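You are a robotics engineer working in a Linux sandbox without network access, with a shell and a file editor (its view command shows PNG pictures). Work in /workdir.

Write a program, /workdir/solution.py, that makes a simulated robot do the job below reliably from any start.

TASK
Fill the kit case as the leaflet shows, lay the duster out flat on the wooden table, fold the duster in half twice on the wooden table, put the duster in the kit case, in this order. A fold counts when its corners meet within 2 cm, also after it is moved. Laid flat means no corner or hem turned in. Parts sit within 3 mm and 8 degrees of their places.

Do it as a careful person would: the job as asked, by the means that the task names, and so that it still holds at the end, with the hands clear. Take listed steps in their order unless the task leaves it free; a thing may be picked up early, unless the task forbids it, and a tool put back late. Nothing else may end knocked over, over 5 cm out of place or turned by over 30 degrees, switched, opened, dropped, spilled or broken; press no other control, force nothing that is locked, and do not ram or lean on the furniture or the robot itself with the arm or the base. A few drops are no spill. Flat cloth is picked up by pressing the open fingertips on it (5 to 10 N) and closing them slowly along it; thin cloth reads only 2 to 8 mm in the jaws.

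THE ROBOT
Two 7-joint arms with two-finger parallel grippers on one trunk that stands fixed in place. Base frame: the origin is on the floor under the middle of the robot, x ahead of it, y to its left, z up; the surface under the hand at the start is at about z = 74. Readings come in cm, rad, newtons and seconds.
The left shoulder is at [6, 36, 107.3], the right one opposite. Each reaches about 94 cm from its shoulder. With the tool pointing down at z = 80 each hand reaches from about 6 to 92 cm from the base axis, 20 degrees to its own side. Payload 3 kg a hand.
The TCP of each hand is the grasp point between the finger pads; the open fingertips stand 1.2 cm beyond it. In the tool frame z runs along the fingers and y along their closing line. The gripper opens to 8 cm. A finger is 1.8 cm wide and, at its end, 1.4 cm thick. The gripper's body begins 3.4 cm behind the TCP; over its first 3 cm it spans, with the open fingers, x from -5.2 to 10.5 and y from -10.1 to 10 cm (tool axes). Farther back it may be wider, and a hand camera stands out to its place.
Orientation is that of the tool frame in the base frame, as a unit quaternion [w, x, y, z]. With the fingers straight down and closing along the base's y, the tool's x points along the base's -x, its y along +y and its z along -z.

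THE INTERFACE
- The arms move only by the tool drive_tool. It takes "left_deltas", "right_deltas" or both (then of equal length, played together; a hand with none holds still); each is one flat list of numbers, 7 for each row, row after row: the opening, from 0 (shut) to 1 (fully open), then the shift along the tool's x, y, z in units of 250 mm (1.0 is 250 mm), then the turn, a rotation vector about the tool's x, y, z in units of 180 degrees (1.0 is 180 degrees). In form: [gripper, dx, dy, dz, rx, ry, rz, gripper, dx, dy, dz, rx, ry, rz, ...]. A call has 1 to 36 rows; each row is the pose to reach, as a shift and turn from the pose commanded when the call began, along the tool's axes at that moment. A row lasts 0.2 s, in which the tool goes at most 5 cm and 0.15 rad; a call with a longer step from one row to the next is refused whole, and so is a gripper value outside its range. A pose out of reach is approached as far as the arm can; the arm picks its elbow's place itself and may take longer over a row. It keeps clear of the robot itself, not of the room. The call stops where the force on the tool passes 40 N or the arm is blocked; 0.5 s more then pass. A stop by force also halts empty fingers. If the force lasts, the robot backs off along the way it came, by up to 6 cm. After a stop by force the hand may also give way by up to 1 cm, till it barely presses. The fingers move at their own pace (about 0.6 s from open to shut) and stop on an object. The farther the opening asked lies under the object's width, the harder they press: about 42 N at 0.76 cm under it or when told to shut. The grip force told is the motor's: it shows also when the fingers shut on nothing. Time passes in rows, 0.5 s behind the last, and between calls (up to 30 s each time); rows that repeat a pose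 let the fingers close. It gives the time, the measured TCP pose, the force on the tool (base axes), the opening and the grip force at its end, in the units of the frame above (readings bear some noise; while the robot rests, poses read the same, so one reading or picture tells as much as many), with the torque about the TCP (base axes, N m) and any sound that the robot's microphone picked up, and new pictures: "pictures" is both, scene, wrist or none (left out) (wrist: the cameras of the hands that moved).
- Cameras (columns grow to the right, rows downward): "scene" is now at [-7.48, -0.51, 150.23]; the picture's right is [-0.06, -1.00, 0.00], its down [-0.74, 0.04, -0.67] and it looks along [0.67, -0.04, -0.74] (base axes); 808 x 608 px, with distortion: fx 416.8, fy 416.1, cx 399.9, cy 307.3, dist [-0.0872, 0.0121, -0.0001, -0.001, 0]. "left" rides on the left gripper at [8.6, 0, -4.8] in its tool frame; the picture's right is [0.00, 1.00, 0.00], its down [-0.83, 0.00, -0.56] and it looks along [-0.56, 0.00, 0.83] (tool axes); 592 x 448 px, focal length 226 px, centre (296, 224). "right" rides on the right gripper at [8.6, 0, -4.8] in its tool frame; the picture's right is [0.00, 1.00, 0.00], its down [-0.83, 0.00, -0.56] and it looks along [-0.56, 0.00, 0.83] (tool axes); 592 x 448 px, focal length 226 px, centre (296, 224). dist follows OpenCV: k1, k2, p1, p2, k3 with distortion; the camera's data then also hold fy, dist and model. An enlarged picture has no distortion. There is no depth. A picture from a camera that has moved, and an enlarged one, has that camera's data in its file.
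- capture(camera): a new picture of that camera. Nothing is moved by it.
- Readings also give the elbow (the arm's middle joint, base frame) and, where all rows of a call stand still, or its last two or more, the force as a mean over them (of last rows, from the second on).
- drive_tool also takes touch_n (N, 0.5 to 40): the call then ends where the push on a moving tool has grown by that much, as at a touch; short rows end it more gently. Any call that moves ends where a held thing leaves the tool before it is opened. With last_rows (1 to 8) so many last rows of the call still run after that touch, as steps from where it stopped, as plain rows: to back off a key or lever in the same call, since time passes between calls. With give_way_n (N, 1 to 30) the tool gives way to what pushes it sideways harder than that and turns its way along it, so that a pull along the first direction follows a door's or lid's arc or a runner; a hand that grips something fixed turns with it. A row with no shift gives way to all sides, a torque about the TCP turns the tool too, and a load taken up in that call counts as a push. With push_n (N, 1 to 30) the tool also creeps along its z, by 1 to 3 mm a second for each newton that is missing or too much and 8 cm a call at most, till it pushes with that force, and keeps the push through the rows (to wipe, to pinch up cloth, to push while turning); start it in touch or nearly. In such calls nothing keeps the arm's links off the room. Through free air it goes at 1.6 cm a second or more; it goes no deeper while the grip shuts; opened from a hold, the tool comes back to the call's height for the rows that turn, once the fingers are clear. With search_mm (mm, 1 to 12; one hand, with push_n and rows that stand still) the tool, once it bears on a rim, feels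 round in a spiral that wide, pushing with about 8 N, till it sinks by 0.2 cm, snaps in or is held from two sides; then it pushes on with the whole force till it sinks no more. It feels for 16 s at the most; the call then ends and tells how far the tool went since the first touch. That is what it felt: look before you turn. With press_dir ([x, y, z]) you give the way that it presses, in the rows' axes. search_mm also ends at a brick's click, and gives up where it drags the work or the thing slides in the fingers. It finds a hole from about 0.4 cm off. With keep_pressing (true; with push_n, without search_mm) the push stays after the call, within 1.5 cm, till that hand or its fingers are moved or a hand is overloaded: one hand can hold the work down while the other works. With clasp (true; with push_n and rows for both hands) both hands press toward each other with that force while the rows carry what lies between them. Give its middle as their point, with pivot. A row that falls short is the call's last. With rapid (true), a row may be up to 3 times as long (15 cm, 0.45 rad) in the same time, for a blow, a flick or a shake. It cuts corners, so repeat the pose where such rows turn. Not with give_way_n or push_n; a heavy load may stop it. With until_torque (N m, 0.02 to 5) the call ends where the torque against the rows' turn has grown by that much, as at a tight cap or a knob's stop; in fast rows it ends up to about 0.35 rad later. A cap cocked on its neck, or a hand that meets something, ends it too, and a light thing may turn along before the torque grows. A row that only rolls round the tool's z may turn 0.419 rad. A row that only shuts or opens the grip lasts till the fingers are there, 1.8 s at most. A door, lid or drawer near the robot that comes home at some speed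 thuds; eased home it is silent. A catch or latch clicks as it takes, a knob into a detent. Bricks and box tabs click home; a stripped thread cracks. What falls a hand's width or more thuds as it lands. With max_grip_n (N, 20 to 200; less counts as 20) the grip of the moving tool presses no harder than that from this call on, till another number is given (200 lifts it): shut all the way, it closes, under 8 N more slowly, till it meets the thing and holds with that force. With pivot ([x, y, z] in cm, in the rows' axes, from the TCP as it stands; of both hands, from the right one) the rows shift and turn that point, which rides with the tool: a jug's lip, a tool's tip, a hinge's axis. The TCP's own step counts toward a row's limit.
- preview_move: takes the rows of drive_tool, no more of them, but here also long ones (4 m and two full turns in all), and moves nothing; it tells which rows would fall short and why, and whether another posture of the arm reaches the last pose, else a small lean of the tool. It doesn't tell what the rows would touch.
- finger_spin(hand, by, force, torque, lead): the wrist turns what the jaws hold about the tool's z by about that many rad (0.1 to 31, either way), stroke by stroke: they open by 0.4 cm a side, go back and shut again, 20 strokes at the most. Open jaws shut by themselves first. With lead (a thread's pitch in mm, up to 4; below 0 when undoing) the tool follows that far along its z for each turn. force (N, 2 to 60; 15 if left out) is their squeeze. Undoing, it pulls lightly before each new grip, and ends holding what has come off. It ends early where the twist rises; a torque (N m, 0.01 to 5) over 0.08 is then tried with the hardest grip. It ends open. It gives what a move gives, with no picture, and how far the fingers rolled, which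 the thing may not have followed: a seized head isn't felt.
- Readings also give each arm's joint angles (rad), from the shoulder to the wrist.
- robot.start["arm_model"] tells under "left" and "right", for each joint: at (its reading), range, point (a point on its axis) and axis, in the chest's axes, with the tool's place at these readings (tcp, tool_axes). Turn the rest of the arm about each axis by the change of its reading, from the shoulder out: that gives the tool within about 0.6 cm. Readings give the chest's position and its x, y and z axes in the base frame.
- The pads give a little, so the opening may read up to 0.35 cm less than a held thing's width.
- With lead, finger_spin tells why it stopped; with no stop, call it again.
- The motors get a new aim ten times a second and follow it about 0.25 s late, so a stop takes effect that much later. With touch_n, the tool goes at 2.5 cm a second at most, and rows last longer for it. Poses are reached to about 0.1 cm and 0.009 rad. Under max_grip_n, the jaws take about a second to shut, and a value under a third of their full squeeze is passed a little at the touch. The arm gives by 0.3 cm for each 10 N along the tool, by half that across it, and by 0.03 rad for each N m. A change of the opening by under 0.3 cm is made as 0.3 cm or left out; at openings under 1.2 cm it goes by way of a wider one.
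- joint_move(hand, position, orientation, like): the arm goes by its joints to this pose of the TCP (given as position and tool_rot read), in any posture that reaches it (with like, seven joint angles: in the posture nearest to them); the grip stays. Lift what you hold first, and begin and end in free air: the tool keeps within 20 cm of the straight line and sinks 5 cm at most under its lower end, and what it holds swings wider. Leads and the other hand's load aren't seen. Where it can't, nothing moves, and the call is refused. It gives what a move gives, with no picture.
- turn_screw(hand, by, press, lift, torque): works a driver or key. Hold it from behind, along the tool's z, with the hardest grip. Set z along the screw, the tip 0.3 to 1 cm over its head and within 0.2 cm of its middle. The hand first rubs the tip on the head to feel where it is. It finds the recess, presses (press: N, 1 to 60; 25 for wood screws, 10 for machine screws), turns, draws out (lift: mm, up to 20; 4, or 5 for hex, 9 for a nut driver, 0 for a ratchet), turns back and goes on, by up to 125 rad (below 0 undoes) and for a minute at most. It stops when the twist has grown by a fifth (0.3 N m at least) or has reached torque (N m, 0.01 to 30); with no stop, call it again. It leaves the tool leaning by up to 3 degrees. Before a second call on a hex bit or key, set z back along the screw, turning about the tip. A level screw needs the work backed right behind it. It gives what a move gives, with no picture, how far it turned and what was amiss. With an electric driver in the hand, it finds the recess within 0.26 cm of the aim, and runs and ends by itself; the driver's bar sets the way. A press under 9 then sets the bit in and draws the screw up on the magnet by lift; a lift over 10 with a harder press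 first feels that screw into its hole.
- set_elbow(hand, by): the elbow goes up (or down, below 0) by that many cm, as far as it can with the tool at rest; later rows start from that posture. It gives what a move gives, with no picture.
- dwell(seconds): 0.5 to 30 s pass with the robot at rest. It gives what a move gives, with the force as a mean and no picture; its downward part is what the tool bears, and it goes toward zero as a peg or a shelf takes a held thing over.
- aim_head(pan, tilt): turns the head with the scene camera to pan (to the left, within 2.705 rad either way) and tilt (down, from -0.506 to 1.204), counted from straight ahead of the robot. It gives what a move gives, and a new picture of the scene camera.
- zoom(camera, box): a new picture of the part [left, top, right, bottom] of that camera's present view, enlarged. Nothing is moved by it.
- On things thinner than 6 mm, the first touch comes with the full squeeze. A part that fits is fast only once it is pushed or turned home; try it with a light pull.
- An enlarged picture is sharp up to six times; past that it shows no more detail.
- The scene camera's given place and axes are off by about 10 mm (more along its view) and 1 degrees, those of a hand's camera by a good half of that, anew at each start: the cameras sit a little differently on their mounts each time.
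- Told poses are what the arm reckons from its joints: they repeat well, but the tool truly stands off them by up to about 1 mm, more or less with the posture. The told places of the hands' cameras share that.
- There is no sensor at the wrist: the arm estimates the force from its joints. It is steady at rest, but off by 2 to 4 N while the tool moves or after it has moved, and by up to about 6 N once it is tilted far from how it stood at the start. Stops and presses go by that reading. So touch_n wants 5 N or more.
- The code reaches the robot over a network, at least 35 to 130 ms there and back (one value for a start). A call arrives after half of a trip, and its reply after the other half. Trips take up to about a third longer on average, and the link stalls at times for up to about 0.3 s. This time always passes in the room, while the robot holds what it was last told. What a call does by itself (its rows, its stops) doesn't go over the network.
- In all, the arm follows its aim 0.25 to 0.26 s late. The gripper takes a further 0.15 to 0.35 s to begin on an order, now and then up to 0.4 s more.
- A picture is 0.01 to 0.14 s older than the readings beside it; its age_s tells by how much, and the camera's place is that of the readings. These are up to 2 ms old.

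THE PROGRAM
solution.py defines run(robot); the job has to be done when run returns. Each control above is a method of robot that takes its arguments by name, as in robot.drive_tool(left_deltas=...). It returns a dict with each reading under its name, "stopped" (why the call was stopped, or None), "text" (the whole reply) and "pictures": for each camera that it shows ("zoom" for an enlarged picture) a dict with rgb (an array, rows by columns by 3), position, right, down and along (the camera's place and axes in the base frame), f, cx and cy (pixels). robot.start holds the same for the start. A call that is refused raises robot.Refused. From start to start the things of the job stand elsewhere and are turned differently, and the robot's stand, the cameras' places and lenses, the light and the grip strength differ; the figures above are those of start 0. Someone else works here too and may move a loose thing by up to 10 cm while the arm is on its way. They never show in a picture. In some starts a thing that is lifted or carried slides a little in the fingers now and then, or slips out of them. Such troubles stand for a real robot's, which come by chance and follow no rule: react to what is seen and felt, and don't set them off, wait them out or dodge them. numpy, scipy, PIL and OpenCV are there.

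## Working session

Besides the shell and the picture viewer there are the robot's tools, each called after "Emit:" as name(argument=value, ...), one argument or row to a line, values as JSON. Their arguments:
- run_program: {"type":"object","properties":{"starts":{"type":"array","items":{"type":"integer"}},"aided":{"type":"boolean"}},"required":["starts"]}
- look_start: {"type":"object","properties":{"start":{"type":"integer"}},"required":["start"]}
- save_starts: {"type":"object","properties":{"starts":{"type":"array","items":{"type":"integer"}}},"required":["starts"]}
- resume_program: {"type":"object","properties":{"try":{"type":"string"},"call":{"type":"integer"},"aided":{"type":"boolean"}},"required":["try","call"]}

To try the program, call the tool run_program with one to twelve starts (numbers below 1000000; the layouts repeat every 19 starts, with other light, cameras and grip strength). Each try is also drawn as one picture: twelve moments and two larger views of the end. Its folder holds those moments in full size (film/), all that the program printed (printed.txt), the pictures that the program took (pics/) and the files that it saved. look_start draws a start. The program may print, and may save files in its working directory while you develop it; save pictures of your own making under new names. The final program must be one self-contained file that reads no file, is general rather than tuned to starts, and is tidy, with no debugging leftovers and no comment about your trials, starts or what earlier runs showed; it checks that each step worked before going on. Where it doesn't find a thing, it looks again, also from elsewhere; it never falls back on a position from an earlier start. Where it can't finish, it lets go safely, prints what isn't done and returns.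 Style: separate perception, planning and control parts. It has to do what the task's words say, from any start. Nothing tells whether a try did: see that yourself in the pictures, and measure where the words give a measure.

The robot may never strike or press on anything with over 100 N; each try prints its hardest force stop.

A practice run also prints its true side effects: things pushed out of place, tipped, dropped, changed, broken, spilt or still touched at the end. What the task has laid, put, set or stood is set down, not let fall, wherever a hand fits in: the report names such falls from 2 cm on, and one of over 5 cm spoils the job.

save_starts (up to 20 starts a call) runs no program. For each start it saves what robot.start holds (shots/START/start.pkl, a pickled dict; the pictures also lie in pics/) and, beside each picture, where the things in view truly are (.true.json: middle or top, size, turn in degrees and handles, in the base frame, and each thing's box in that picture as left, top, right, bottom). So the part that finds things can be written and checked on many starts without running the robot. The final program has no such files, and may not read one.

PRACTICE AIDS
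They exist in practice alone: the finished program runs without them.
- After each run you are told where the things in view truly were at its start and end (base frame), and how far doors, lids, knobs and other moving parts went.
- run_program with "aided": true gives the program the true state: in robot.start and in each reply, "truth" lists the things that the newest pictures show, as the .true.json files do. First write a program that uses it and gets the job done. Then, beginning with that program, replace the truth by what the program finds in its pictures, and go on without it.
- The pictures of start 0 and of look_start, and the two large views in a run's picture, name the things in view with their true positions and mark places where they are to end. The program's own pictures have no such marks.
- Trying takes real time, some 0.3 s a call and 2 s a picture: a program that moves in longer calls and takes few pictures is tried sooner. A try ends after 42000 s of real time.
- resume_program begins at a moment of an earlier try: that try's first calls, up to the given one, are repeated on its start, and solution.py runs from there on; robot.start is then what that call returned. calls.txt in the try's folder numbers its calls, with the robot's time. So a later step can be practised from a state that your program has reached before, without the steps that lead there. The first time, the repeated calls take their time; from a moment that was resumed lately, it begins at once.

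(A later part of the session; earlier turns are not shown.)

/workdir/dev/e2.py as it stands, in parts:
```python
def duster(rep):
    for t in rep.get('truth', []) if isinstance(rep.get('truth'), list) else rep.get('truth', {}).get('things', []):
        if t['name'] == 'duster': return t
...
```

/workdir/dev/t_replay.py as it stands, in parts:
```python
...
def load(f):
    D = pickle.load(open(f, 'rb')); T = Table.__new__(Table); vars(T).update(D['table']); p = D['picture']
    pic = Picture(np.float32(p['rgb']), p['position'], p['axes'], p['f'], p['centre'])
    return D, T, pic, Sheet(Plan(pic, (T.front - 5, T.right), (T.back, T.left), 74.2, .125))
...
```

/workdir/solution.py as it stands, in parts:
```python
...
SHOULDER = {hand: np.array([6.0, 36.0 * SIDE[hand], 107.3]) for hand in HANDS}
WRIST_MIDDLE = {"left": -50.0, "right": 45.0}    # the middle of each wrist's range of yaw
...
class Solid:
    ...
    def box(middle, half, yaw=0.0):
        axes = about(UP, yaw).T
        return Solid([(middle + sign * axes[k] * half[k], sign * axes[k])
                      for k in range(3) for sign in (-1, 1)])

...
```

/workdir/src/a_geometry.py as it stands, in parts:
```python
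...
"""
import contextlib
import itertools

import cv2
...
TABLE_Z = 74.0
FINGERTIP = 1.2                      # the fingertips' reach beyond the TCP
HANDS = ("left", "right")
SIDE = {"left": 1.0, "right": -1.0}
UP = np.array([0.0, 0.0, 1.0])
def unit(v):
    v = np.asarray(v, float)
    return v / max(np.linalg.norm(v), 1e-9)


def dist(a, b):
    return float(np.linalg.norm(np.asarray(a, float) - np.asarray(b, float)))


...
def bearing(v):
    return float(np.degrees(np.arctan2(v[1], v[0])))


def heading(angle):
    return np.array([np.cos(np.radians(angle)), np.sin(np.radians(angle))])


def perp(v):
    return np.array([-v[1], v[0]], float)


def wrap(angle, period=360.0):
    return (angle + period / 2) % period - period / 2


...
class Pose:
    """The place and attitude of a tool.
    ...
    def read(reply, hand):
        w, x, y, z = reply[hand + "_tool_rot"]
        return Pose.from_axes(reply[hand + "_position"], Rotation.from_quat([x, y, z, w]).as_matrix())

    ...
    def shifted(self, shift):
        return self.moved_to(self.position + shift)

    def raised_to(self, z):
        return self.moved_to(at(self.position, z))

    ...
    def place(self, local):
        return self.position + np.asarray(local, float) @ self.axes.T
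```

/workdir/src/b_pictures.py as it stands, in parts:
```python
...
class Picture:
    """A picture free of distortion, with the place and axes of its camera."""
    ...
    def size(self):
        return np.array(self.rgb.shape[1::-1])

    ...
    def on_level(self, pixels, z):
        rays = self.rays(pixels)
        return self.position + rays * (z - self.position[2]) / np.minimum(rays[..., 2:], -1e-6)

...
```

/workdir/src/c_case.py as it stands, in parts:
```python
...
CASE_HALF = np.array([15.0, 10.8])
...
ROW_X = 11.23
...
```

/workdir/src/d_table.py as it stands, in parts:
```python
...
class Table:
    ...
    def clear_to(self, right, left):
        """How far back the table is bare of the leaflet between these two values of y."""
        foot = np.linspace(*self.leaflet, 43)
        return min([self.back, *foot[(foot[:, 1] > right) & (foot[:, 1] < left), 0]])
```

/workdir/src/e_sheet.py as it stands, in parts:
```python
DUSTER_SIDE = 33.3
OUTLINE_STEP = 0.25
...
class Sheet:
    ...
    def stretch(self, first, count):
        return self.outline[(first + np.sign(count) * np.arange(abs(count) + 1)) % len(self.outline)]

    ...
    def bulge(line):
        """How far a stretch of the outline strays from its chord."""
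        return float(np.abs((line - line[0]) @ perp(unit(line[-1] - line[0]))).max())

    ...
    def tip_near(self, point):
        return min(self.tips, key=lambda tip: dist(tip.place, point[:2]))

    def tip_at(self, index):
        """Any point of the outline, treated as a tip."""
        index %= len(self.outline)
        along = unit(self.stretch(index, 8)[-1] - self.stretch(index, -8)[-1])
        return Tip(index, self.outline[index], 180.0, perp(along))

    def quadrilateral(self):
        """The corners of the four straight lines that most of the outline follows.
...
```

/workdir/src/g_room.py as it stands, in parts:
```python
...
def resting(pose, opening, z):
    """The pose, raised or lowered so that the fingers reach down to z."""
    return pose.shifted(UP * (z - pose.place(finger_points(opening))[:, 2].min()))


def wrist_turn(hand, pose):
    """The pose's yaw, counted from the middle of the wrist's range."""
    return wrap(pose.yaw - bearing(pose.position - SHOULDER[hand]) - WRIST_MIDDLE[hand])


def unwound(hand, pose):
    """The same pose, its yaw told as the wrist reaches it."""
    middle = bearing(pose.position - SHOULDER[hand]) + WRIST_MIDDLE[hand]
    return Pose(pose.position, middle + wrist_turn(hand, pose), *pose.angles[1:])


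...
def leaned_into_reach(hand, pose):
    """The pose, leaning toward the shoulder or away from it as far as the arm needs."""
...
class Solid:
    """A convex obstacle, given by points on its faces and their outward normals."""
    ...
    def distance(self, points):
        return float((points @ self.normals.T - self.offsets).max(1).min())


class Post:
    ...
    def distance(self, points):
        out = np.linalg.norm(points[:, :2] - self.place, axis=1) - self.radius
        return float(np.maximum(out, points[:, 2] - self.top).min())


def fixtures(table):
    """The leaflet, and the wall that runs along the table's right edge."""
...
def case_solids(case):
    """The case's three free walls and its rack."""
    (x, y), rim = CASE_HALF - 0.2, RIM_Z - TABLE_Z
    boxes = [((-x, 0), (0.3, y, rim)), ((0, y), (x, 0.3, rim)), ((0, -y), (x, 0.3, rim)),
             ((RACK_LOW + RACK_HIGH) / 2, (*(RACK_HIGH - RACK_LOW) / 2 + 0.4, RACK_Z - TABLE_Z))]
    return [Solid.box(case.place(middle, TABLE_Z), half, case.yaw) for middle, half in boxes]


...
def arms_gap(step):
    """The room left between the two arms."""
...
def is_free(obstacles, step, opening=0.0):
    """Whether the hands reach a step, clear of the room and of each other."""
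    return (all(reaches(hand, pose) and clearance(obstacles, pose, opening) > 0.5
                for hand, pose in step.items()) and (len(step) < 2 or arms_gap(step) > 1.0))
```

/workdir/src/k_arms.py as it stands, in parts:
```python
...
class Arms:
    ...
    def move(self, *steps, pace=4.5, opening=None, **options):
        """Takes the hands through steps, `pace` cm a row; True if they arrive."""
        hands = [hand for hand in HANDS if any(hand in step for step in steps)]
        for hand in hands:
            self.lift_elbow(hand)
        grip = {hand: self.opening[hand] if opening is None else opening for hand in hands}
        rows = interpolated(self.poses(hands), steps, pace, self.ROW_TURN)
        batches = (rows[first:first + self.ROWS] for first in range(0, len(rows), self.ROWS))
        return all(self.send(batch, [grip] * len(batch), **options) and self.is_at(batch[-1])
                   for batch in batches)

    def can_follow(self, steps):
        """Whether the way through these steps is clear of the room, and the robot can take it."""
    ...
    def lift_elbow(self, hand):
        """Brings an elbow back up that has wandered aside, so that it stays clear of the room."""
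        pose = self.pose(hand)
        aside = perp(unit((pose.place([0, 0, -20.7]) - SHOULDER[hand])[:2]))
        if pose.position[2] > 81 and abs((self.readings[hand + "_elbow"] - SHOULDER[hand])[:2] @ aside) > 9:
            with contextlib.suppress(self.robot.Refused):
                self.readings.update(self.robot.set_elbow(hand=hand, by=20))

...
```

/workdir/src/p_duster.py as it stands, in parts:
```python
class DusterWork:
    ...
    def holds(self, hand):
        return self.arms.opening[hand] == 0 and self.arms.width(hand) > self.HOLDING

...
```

View /workdir/v/a.png

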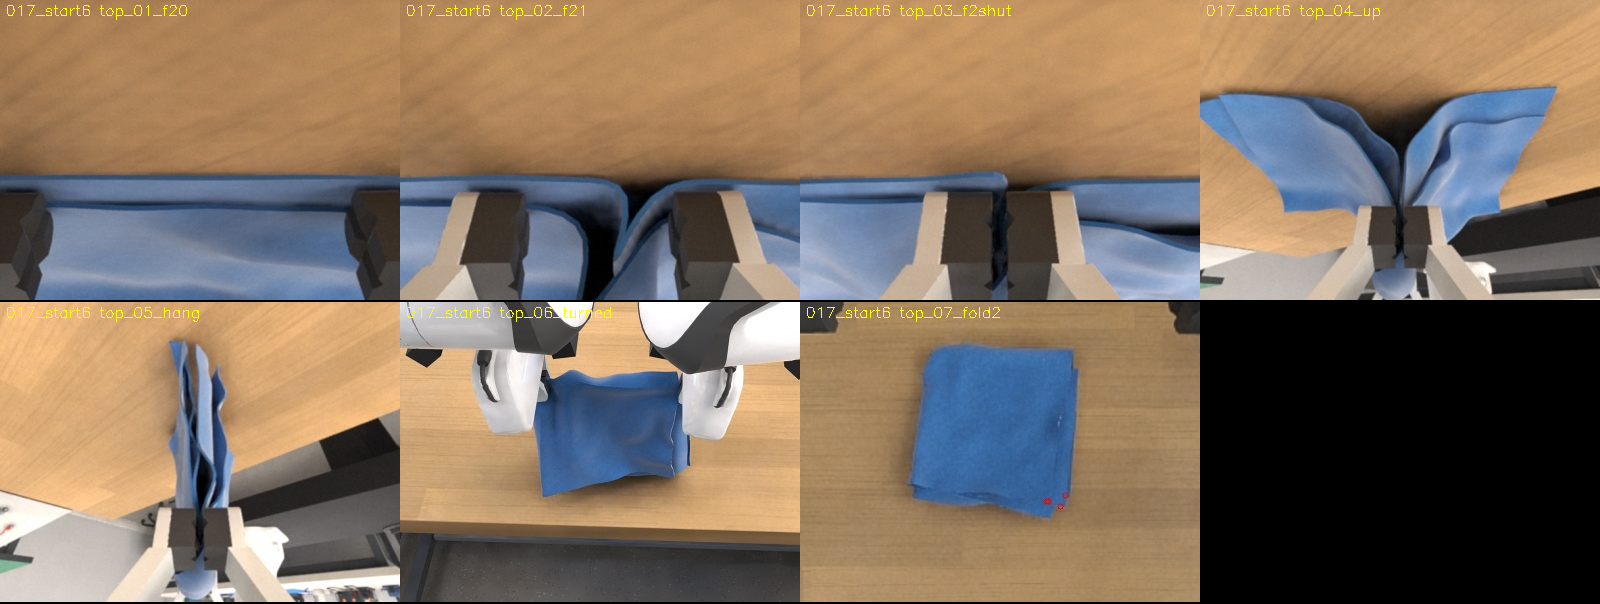

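```bash
cd /workdir && cat runs/017_start6/pics/167_zoom.json; echo; grep "^   #" runs/017_start6/log.txt | cut -c1-260 | head -12; cat > /tmp/t.py <<'E'
import json,glob
exec(''.join(open(f).read() for f in sorted(glob.glob('src/[a-g]*.py'))))
np.set_printoptions(precision=2, suppress=True)
d=json.load(open('runs/017_start6/pics/167_zoom.json')); d['rgb']=cv2.imread('runs/017_start6/pics/167_zoom.png')[...,::-1]
p=Picture.read(d); s=p.size[0]/400
Q = np.array([[52.12, -7.48], [75.41, 17.41], [62.29, 28.24], [41.13, 2.81]])
crease, hem = (Q[2] + Q[3]) / 2, (Q[0] + Q[1]) / 2; v = unit(hem - crease)
for name,px,z in (('bottom',(200,177),74.15),('top',(200,206),74.3),('finger',(38,193),74.2)):
    w=p.on_level(np.array(px)*s,z); print(name,(w[:2]-hem)@v)
E
python3 /tmp/t.py
```

```text
{"position": [70.77, -1.09, 77.96], "right": [-0.6606, -0.7507, 0.0003], "down": [-0.4911, 0.4325, 0.7562], "along": [-0.5679, 0.4994, -0.6543], "f": 608.6, "cx": 296.0, "cy": 65.2, "age_s": 0.047}
   #1 t=272.3 r9  l [52.32 15.06 90.02] a=[-41 -10   0] F=[0 0 1] w=7.97 e=1 
   #2 t=276.9 r20  r [63.79  4.92 90.13] a=[139 -15   0] F=[0 1 1] w=8.0 e=-2 
   #3 t=278.2 r4  l [52.3  15.05 78.92] a=[-42 -10   0] F=[ 0 -1  2] w=6.98 e=2 | r [63.73  5.1  79.02] a=[139 -15   0] F=[-1 -1  1] w=6.98 e=-2 
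   #4 t=279.2 r2  l [52.35 14.97 76.06] a=[-41 -10   0] F=[ 0 -1  1] w=6.98 e=2 | r [63.59  4.98 75.98] a=[139 -15   0] F=[-2  1  0] w=6.98 e=-2 
   #5 t=280.6 r4 {'push_n': 7} l [52.39 14.89 75.54] a=[-41 -10   0] F=[0 0 6] w=6.98 e=2 | r [63.6   5.17 75.53] a=[139 -15   0] F=[-2 -1  7] w=6.98 e=-2 
   #7 t=283.9 r4 {'push_n': 7} l [52.37 14.93 75.53] a=[-42 -10   0] F=[-1  0  9] w=3.52 e=2 | r [63.66  5.14 75.52] a=[139 -15   0] F=[-2  1 10] w=3.33 e=-2 
   #9 t=291.2 r4 {'push_n': 7} l [52.37 15.01 75.54] a=[-41 -10   0] F=[0 0 8] w=0.38 e=2 | r [63.63  5.03 75.53] a=[139 -15   0] F=[-2  0  7] w=0.32 e=-2 
   #10 t=291.9 r1  l [52.37 15.01 75.54] a=[-41 -10   0] F=[0 0 8] w=0.38 e=2 | r [63.63  5.03 75.53] a=[139 -15   0] F=[-2  0  7] w=0.32 e=-2 
   #12 t=292.8 r1  l [52.26 15.04 76.28] a=[-41 -10   0] F=[-1  0 -1] w=0.38 e=2 | r [63.57  4.91 76.04] a=[139 -15   0] F=[-1  1  1] w=0.32 e=-2 
   #13 t=294.2 r4  l [52.27 15.08 82.01] a=[-41 -10   0] F=[-1  0  0] w=0.38 e=2 | r [63.55  4.91 82.06] a=[139 -15   0] F=[-1  2 -3] w=0.32 e=-2 
   #15 t=296.0 r6  l [52.28 15.07 90.99] a=[-41 -10   0] F=[1 0 0] w=0.38 e=1 | r [63.63  4.94 90.99] a=[139 -15   0] F=[-2  1  0] w=0.32 e=-2 
   #18 t=299.0 r11  l [45.98 15.51 90.98] a=[-89 -10   0] F=[ 0  0 -1] w=0.38 e=-1 | r [45.97  0.35 91.13] a=[ 91 -15   0] F=[0 0 0] w=0.32 e=0 
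bottom 0.26277867062894117
top -1.149456201930384
finger -0.5453568166089329
```

```bash
cd /workdir && grep -E "^span|^FLAT|^GRASP" runs/018_*/log.txt | cut -c1-260; grep -h "^LOOK" runs/011_*/log.txt | awk '$9>1000' | cut -c1-200 | head -30; python3 -c "
import json,glob
f=glob.glob('shots/3/pics/*scene*.true.json')[0]
for t in (json.load(open(f))): print(t)"
```

```text
GRASP g [np.float64(75.42), np.float64(75.3)] [0.26, 0.19]
span 29.720026917888212 30.840324252510705
FLAT 1069 1.12 [[43.8, -9.9, 74.1], [77.3, -9.2, 74.1], [74.6, 23.9, 74.1], [42.2, 21.4, 74.1]] [33.5 45.7 31.3 33.2 46.6 32.5] 75.2
GRASP g [np.float64(75.23), np.float64(75.22)] [0.32, 0.19]
span 30.399679274623935 31.330769221326186
FLAT 1078 0.85 [[43.2, -11.4, 74.1], [76.8, -10.4, 74.4], [76.3, 21.7, 74.1], [43.6, 22.2, 74.1]] [33.6 46.8 33.6 32.1 46.5 32.7] 75.3
GRASP g [np.float64(75.34), np.float64(75.25)] [0.22, 0.22]
span 30.732108616233933 31.490115909599318
FLAT 1091 0.59 [[43.2, -11.6, 74.2], [76.7, -10.3, 74.3], [74.9, 23.1, 74.1], [42.0, 20.8, 74.1]] [33.5 47.  32.4 33.4 46.6 33. ] 75.2
LOOK 10 hem t 296.7 call 132 area 1053 short 1.3 ([[71.9, -12.6, 74.1], [71.9, 20.8, 74.1], [41.8, 22.4, 74.1], [38.5, -10.5, 74.7]], 0.96, 75.4)
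LOOK 11 hem t 327.9 call 145 area 1055 short 1.4 ([[69.5, -12.5, 74.1], [68.5, 20.9, 74.1], [36.5, 17.4, 74.1], [36.3, -12.5, 74.1]], 0.95, 75.7)
LOOK 7 hem t 240.2 call 115 area 1079 short 0.7 ([[75.5, 13.8, 74.1], [43.4, 21.4, 74.2], [36.5, -11.6, 74.3], [68.6, -18.4, 74.5]], 0.99, 74.7)
LOOK 8 hem t 271.4 call 128 area 1039 short 1.1 ([[68.3, 16.1, 74.1], [36.4, 16.1, 74.1], [36.1, -15.4, 74.4], [68.7, -16.7, 74.5]], 0.95, 75.7)
LOOK 9 hem t 301.6 call 140 area 1079 short 1.1 ([[73.5, 14.7, 74.1], [41.3, 19.4, 74.4], [36.9, -13.2, 74.1], [69.9, -17.6, 74.6]], 0.99, 75.2)
LOOK 10 hem t 335.1 call 152 area 1018 short 1.9 ([[69.8, 13.1, 74.1], [39.5, 13.3, 74.1], [36.9, -14.2, 74.4], [65.8, -19.7, 74.8]], 0.93, 75.9)
LOOK 5 hem t 179.8 call 79 area 1086 short 0.5 ([[61.3, -13.6, 74.1], [62.1, 19.9, 74.1], [29.1, 21.2, 74.1], [27.8, -12.1, 74.1]], 0.99, 75.0)
LOOK 12 hem t 358.0 call 156 area 1070 short 1.0 ([[31.3, -19.3, 74.1], [27.7, 12.9, 74.5], [60.1, 17.4, 74.1], [63.5, -15.0, 74.6]], 0.98, 74.9)
LOOK 7 hem t 231.9 call 107 area 1074 short 0.7 ([[44.0, -9.1, 74.1], [77.3, -8.3, 74.1], [75.7, 22.2, 74.1], [42.9, 23.7, 74.9]], 0.98, 75.6)
LOOK 8 hem t 267.0 call 120 area 1040 short 2.9 ([[42.1, -2.0, 74.1], [71.3, -11.0, 74.1], [75.0, 21.7, 74.2], [41.9, 24.9, 74.8]], 0.96, 75.9)
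LOOK 9 hem t 298.3 call 132 area 1088 short 0.6 ([[44.7, -9.7, 74.1], [78.0, -7.9, 74.1], [75.3, 25.6, 74.1], [42.1, 22.7, 74.7]], 1.0, 74.7)
LOOK 12 hem t 386.7 call 169 area 1007 short 3.3 ([[75.0, 29.0, 74.1], [42.7, 24.1, 74.5], [48.0, -8.4, 74.2], [78.8, 0.8, 75.3]], 0.92, 77.1)
LOOK 4 hem t 123.5 call 64 area 1015 short 1.8 ([[46.3, -6.1, 74.1], [51.1, 26.2, 74.1], [78.8, 24.3, 75.9], [79.4, -7.8, 74.3]], 0.92, 76.4)
LOOK 6 hem t 199.3 call 95 area 1080 short 0.8 ([[40.5, -2.8, 74.1], [73.1, -10.7, 74.1], [80.5, 21.3, 74.1], [48.5, 29.6, 74.1]], 0.99, 74.9)
LOOK 7 hem t 236.1 call 108 area 1086 short 0.6 ([[41.3, -8.4, 74.1], [74.8, -8.0, 74.1], [74.5, 24.5, 74.1], [41.3, 24.9, 74.1]], 0.99, 75.1)
LOOK 8 hem t 271.5 call 116 area 1076 short 0.8 ([[75.7, 24.4, 74.8], [44.3, 19.3, 74.1], [48.1, -13.6, 74.1], [79.9, -8.6, 74.5]], 0.98, 75.4)
LOOK 9 hem t 288.7 call 125 area 1071 short 1.0 ([[75.7, 24.8, 74.7], [44.3, 19.3, 74.1], [48.5, -13.7, 74.1], [80.1, -8.1, 74.3]], 0.98, 75.3)
LOOK 10 hem t 321.5 call 138 area 1083 short 0.6 ([[81.4, 21.3, 74.1], [48.1, 17.9, 74.1], [50.3, -15.0, 74.1], [83.3, -11.6, 74.6]], 0.99, 74.9)
LOOK 7 hem t 236.9 call 104 area 1062 short 0.7 ([[36.4, -12.5, 74.1], [33.1, 20.7, 74.7], [65.3, 25.4, 74.1], [68.7, -7.5, 74.1]], 0.98, 75.3)
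LOOK 8 hem t 271.9 call 119 area 1085 short 0.5 ([[31.1, -7.5, 74.1], [30.8, 25.8, 74.6], [64.1, 26.9, 74.1], [64.3, -6.3, 74.1]], 1.0, 75.2)
time_s
things
```

```bash
cd /workdir && cat > src/h_plan_duster.py <<'E'


PINCH_Z = TABLE_Z + FINGERTIP + 0.2
HALF_FOLD = DUSTER_SIDE / 2


def cheapest(choices):
    """The things of (cost, thing) pairs, the cheapest first."""
    return [thing for _, thing in sorted(choices, key=lambda choice: choice[0])]


class Pinch:
    """Where open fingertips press on the cloth before they close."""

    def __init__(self, site, yaw, pitch, opening):
        self.pose = resting(Pose(at(site, 0), yaw, pitch), opening, TABLE_Z + 0.15)
        self.opening = opening


def poses_of(pinches):
    return {hand: pinch.pose for hand, pinch in pinches.items()}


class Pair:
    """Two hands that hold the duster between them, and move as one."""

    def __init__(self, step):
        across = (step["left"].position - step["right"].position)[:2]
        self.middle = (step["left"].position + step["right"].position)[:2] / 2
        self.span = float(np.linalg.norm(across))
        self.turn = wrap(bearing(across) - 90)
        self.angles = {hand: unwound(hand, step[hand]).angles - [self.turn, 0, 0] for hand in HANDS}

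    def eased(self, share, lean):
        """The pair with its hands turned along the held edge by a share, and leaning toward the robot."""
        pair = copy.copy(self)
        pair.angles = {hand: np.array([yaw - share * wrap(yaw, 180), -lean * np.sign(heading(yaw)[0]), 0])
                       for hand, (yaw, _, _) in self.angles.items()}
        return pair

    def step(self, middle, z, span=None, turn=0.0):
        half = heading(90 + turn) * (self.span if span is None else span) / 2
        return {hand: leaned_into_reach(hand, Pose(at(middle + SIDE[hand] * half, z),
                                                   *self.angles[hand] + [turn, 0, 0]))
                for hand in HANDS}

    def can_turn(self, middle, turn=0.0):
        """Whether both wrists get to this turn without unwinding."""
        return all(abs(self.angles[hand][0] + turn - WRIST_MIDDLE[hand]
                       - bearing(pose.position - SHOULDER[hand])) < 150
                   for hand, pose in self.step(middle, 100, None, turn).items())

    def swing(self, middle, z, turn=0.0):
        """Steps that lift the duster, and carry and turn it on the way up."""
        low = min(90, z - 2)
        return [self.step(self.middle + (middle - self.middle) * share, low + (z - low) * share ** 0.7,
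                          None, self.turn + (turn - self.turn) * share) for share in np.linspace(0, 1, 6)]


def landed(step):
    """The step with the hands so low that their fingers can just open."""
    return {hand: resting(pose, 7.0, TABLE_Z + 0.45) for hand, pose in step.items()}


class Spread:
    """A plan to hold the duster up taut by two tips, and to draw it down on the table.

    Its lower edge lands at x = `first`, and the hands end at x = `last`.
    """

    def __init__(self, pinches, pair, lane, first, last, drop):
        self.pinches, self.pair, self.lane, self.first, self.last = pinches, pair, lane, first, last
        self.way = np.sign(last - first)
        self.touch_z = PINCH_Z + drop
        self.hang = np.array([min(first, last) + (12 if self.way > 0 else 20), lane])

    def lift(self):
        return Pair(poses_of(self.pinches)).swing(self.hang, self.touch_z + 2.5)

    def stretched(self):
        pair = Pair(poses_of(self.pinches))
        return pair.step(self.hang, self.touch_z + 2.5, min(pair.span + 14, 44))

    def lay(self, span):
        first, last, way, z = self.first, self.last, self.way, self.touch_z
        slope = np.linspace((first + way * 3.5, z - 2), (last - way * 1.5, PINCH_Z + 1.5), 4)
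        return [self.pair.step((x, self.lane), height, span)
                for x, height in ((first, z + 2.5), (first + way * 0.5, z), *slope)
                ] + [landed(self.pair.step((last, self.lane), PINCH_Z, span))]


class Fold:
    """A plan to lift the duster by its middle line, and to lay it down doubled round `centre`.

    The crease ends on the side of the centre that has the bearing `way`.
    """

    def __init__(self, pinches, centre, way):
        self.pinches, self.centre, self.way = pinches, centre, heading(way)
        self.pair, self.turn = Pair(poses_of(pinches)), wrap(way, 180)

    def steps(self):
        z = PINCH_Z + HALF_FOLD - 2.3
        steps = self.pair.swing(self.centre - self.way * 11, z + 4, self.turn)
        steps.insert(1, self.pair.step(self.pair.middle, z + 3.5, None, self.pair.turn))
        steps += [self.pair.step(self.centre + self.way * along, height, None, self.turn)
                  for along, height in ((-10.5, z + 1.5), (-9.7, z), (-7.5, z - 2))]
        return steps + [landed(self.pair.step(self.centre + self.way * 7, PINCH_Z, None, self.turn))]


def hems(sheet):
    """(cost, tip, tip) of the stretches of the outline that may be hems, counter-clockwise."""
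    ends = [sheet.tip_at(tip.index + way * int(run / OUTLINE_STEP - 3))
            for tip in sheet.tips if tip.crisp for way, run in zip((-1, 1), tip.runs)]
    ends = [end for end in ends if dist(end.place, sheet.tip_near(end.place).place) > 4]
    found = []
    for a, b in itertools.permutations(sheet.tips + ends, 2):
        length, count = dist(a.place, b.place), (b.index - a.index) % len(sheet.outline)
        crisp = a.crisp + b.crisp
        if (DUSTER_SIDE - (14 if crisp else 7) < length < DUSTER_SIDE + 2.5
                and count * OUTLINE_STEP < 1.4 * length):
            blunt = sum(np.clip(tip.angle - 95, 0, 45) + max(75 - tip.angle, 0) / 2 for tip in (a, b))
            found.append((abs(length - DUSTER_SIDE) * (0.5 if crisp else 1) + blunt / 12 - 6 * crisp
                          + sheet.bulge(sheet.stretch(a.index, count)), a, b))
    return found


def likely_corners(sheet):
    """The tips: first those that stand out like the duster's own corners and lie near the robot."""
    return cheapest((max(tip.angle, 90) - 40 * tip.crisp - 4 * np.clip(min(tip.runs), 10, 20)
                     - 2 * dist(tip.place, sheet.middle) + tip.place[0], tip) for tip in sheet.tips)


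def kite_flank(sheet, head):
    """The point on the side of the trailing end, after the duster was dragged by `head`."""
    spokes = sheet.outline - head.place
    reach = np.linalg.norm(spokes, axis=1)
    aside = np.abs(spokes @ perp(unit(spokes[reach.argmax()])))
    return sheet.tip_at(int(np.where(reach > min(DUSTER_SIDE, reach.max() - 3), aside, -1).argmax()))


class DusterPlanner:
    """Works out where the hands take the duster, and where they lay it down."""
    BOTTOM_LEAD = 0.65               # moves the first crease, so that the lower hem stands out

    def __init__(self, table, case):
        self.table, self.case = table, case
        self.obstacles = fixtures(table) + case_solids(case) + [
            Solid.box(case.place([ROW_X, 0], TABLE_Z), [3.0, 10.0, 9.3], case.yaw)]
        self.case_side = case.place([CASE_HALF, CASE_HALF * [-1, 1]])[:, 1].max()
        self.lane = max(self.case_side + 20, 0.0)

    def allows(self, pinches):
        """Whether the hands fit at these pinches, with their fingertips on the table."""
        step = poses_of(pinches)
        return (all(self.table.holds(pinch.pose.place(np.outer([-0.5, 0.5], [0, pinch.opening, 0])), 0.5).all()
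                    and is_free(self.obstacles, {hand: pinch.pose}, pinch.opening)
                    for hand, pinch in pinches.items())
                and (len(step) < 2 or min(arms_gap({hand: pose.raised_to(z) for hand, pose in step.items()})
                                          for z in (PINCH_Z, 92)) > 1.2))

    def pinches(self, hand, tip, deeper=0.0):
        """(cost, pinch) of the ways to take a tip.

        Best the fingers stand on the table on either side of it, and so gather all its layers.
        Else they close along one of its edges, or farther inside.
        """
        half = np.radians(tip.angle / 2)
        depth = np.clip(2.1 / np.tan(half), 1.3, 3.5)
        ways = [(abs(skew) / 12, skew, depth, 0.55 * np.sign(skew) * np.sin(2 * half), 7.5 - 2 * deeper / 4)
                for skew in (0, -15, 15)]
        if tip.angle < 125:
            along = 2.0 + 1.4 / np.tan(2 * half)
            ways += [(4.0, side * (90 - tip.angle / 2), along * np.cos(half) + 1.4 * np.sin(half),
                      side * (along * np.sin(half) - 1.4 * np.cos(half)), 5.0) for side in (-1, 1)]
        choices = []
        for (cost, skew, inside, aside, opening), flip in itertools.product(ways, (0, 180)):
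            site = tip.place + tip.inward * (inside + deeper) - perp(tip.inward) * aside
            tries = ((more + abs(pitch) / 12, Pinch(site + tip.inward * more, bearing(tip.inward) + skew + flip,
                                                    pitch, opening))
                     for more in (0, 1, 2, 3.5, 5) for pitch in (0, -12, 12, -24, 24))
            choices += itertools.islice(((cost + more + (wrist_turn(hand, pinch.pose) / 120) ** 2, pinch)
                                         for more, pinch in tries if self.allows({hand: pinch})), 1)
        return choices

    def drag(self, hand):
        """Steps that hang the duster from one hand and draw it out along the table, to the left."""
        x, y = self.table.front + 16, np.clip(self.case_side + 10, -16, self.table.left - 52)
        places = ((x, y, 123), (x, y + 3, 118), (x, y + 24, 94), (x, y + 45, PINCH_Z + 1))
        if hand == "right":
            places = ((x, self.lane - 5, 100), (x, self.lane + 10, PINCH_Z + 2))
        return [{hand: leaned_into_reach(hand, Pose(place, WRIST_MIDDLE[hand]))} for place in places]

    def spread(self, a, b, is_hem):
        """The best plan to spread the duster from two tips, or None.

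        A hem is laid with the same face up, since turning it over would twist its corners.
        """
        rated = []
        for away, tips in ((False, (a, b)), (is_hem, (b, a))):
            turn = wrap(bearing(tips[0].place - tips[1].place) - 90)
            if abs(turn) < 115:
                rated += [(first + second + (turn / 70) ** 2 + away, (dict(zip(HANDS, pinches)), away))
                          for (first, second), pinches in (zip(*both) for both in itertools.product(
                              *(self.pinches(hand, tip) for hand, tip in zip(HANDS, tips))))]
        plans = (self.fit_spread(pinches, away, abs((Pair(poses_of(pinches)).middle - a.place)
                                                    @ perp(unit(b.place - a.place))))
                 for pinches, away in cheapest(rated)[:60] if self.allows(pinches))
        return next(filter(None, plans), None)

    def fit_spread(self, pinches, away, inset):
        """The plan that lays the duster between the table's edge and the leaflet, or None."""
        pair, front, inset = Pair(poses_of(pinches)), self.table.front, np.clip(inset, 1.2, 3.0)
        for ease, lane in itertools.product(((0, 0), (0.5, 0), (1, 0), (1, 12), (1, 22)),
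                                            self.lane + np.array([0, 4, 8])):
            back = self.table.clear_to(lane - 19, lane + 19) - 0.7
            margin = np.clip(back - front - DUSTER_SIDE - 0.5, 1.7, 3.5)
            first, last = min(back, front + 42), front + margin + inset
            if away:
                first, last = front - 4, front + margin + DUSTER_SIDE - inset
            plan = Spread(pinches, pair.eased(*ease), lane, first, last, DUSTER_SIDE - inset)
            if (pair.can_turn(plan.hang) and is_free(self.obstacles, plan.lay(DUSTER_SIDE - 2.5)[-1], 7.0)
                    and is_free(self.obstacles, plan.lay(pair.span)[0])):
                return plan
        return None

    def has_room_for(self, centre, way, half):
        """Whether a folded duster, with these half sizes along and across `way`, can lie here."""
        rim = np.array([[-1, -1], [1, -1], [1, 1], [-1, 1]]) * half @ [heading(way), heading(way + 90)]
        rim = centre + np.linspace(rim, np.roll(rim, 1, 0), 12).reshape(-1, 2)
        points = np.c_[rim, np.full(len(rim), TABLE_Z + 0.5)]
        return self.table.holds(rim, 0.6).all() and all(o.distance(points) > 0.6 for o in self.obstacles)

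    def fit_fold(self, pinches, centre, way):
        plan = Fold(pinches, centre, way)
        if plan.pair.can_turn(centre, plan.turn) and all(
                is_free(self.obstacles, step, 3.0) for step in plan.steps()[-5:]):
            return plan
        return None

    def first_fold(self, corners):
        """The plan for the flat duster. It leaves the strip aslant, so that both hands get at it."""
        right, left = (corners[0] + corners[3]) / 2, (corners[1] + corners[2]) / 2
        back = -perp(unit(left - right))
        pinches = {hand: Pinch(end + back * self.BOTTOM_LEAD - SIDE[hand] * perp(back) * 1.3,
                               bearing(back) - SIDE[hand] * 90, 0, 5.5)
                   for hand, end in (("left", left), ("right", right))}
        if not self.allows(pinches):
            return None
        for way, x, y in itertools.product((140, 145, 150, 135), (19.5, 18.5, 17.5, 16.5), (6, 9, 3, 12, 0)):
            centre, half = np.array([self.table.front + x, self.lane + y]), heading(way) * HALF_FOLD / 2
            if (self.has_room_for(centre, way, [HALF_FOLD / 2 + 0.7, HALF_FOLD])
                    and self.second_fold(centre + half, centre - half, way + 180, spare=2.0)):
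                plan = self.fit_fold(pinches, centre, way)
                if plan:
                    return plan
        return None

    def second_fold(self, crease, hem, way, spare=0.0):
        """The plan for the strip, from the middles of its crease and of its lower hem.

        The right fingertips lean outward and press on the lower layer where it stands out, so
        that they take both layers. `way` is the bearing from the crease to the hem.
        """
        out = heading(way)
        for lean in (0, 6, 12):
            pinches = {"left": Pinch(crease + out * (0.8 + spare / 2), way, -10 - lean, 7.0),
                       "right": Pinch(hem - out * 1.0, way + 180, -15 - lean / 2, 7.0)}
            for x, y in itertools.product((17, 19, 15), (5, 8, 2, -2)) if self.allows(pinches) else ():
                centre = np.array([self.table.front + x, self.lane + y])
                plan = self.has_room_for(centre, 0, [HALF_FOLD / 2 + 2] * 2) and self.fit_fold(pinches, centre, 0)
                if plan:
                    return plan
        return None

    def stack_pinch(self, corner, inward):
        """The right hand's pinch across the folded duster's four corners, or None."""
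        pinches = (Pinch(corner + inward * 3.0, bearing(inward), pitch, FULL_OPENING) for pitch in (0, -10, 10, 20))
        return next((pinch for pinch in pinches if self.allows({"right": pinch})), None)

    @staticmethod
    def carry(pinch, centre, way, floor):
        """Steps that hang the folded duster from its corners, and lay it round `centre`.

        The corners end on the side of the centre that has the bearing `way`.
        """
        inward = at(heading(pinch.pose.yaw), 0)
        lift = [pinch.pose.shifted(inward * along + UP * up) for along, up in ((3, 10), (13, 24))]
        lay = [Pose(at(centre + heading(way) * along, floor + up), way + 180)
               for along, up in ((-3, 26), (-3, 21), (0, 15.5), (4, 8.5), (9.2, 1.9))]
        return [[{"right": leaned_into_reach("right", pose)} for pose in poses] for poses in (lift + lay[:1], lay[1:])]
E
python3 - <<'E'
import re
p='/workdir/src/a_geometry.py'; s=open(p).read()
s=s.replace("import contextlib\n","import contextlib\nimport copy\n"); open(p,'w').write(s)
p='/workdir/src/k_arms.py'; s=open(p).read()
s=s.replace('''        """Takes the hands through steps, `pace` cm a row; True if they arrive."""
        hands = [hand for hand in HANDS if any(hand in step for step in steps)]
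        for hand in hands:
            self.lift_elbow(hand)
        grip = {hand: self.opening[hand] if opening is None else opening for hand in hands}
''','''        """Takes the hands through steps, `pace` cm a row; True if they arrive.

        The jaws go to `opening`, which may be a dict with a value for each hand.
        """
        hands = [hand for hand in HANDS if any(hand in step for step in steps)]
        for hand in hands:
            self.lift_elbow(hand)
        grip = {hand: self.opening[hand] if opening is None else opening for hand in hands}
        if isinstance(opening, dict):
            grip = {hand: opening[hand] for hand in hands}
''')
open(p,'w').write(s)
p='/workdir/src/e_sheet.py'; s=open(p).read()
s+='''
    def sides(self):
        corners = self.quadrilateral()
        return np.linalg.norm(corners - np.roll(corners, 1, 0), axis=1)

    def shortfall(self):
        """How far the outline falls short of the duster's full spread, at its worst."""
        corners = self.quadrilateral()
        rim = np.linspace(corners, np.roll(corners, 1, 0), 20).reshape(-1, 2)
        return float(max(-self.depth(rim).min(), (DUSTER_SIDE - self.sides().min()) * 0.6))

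    def reach(self, start, way):
        """How far the outline lies from a point inside it, in the direction `way`."""
        lengths = np.arange(0, 50, 0.05)
        return float(lengths[np.argmax(self.depth(start + np.outer(lengths, way)) < 0)])
'''
open(p,'w').write(s)
E
```

```text
(no output)
```

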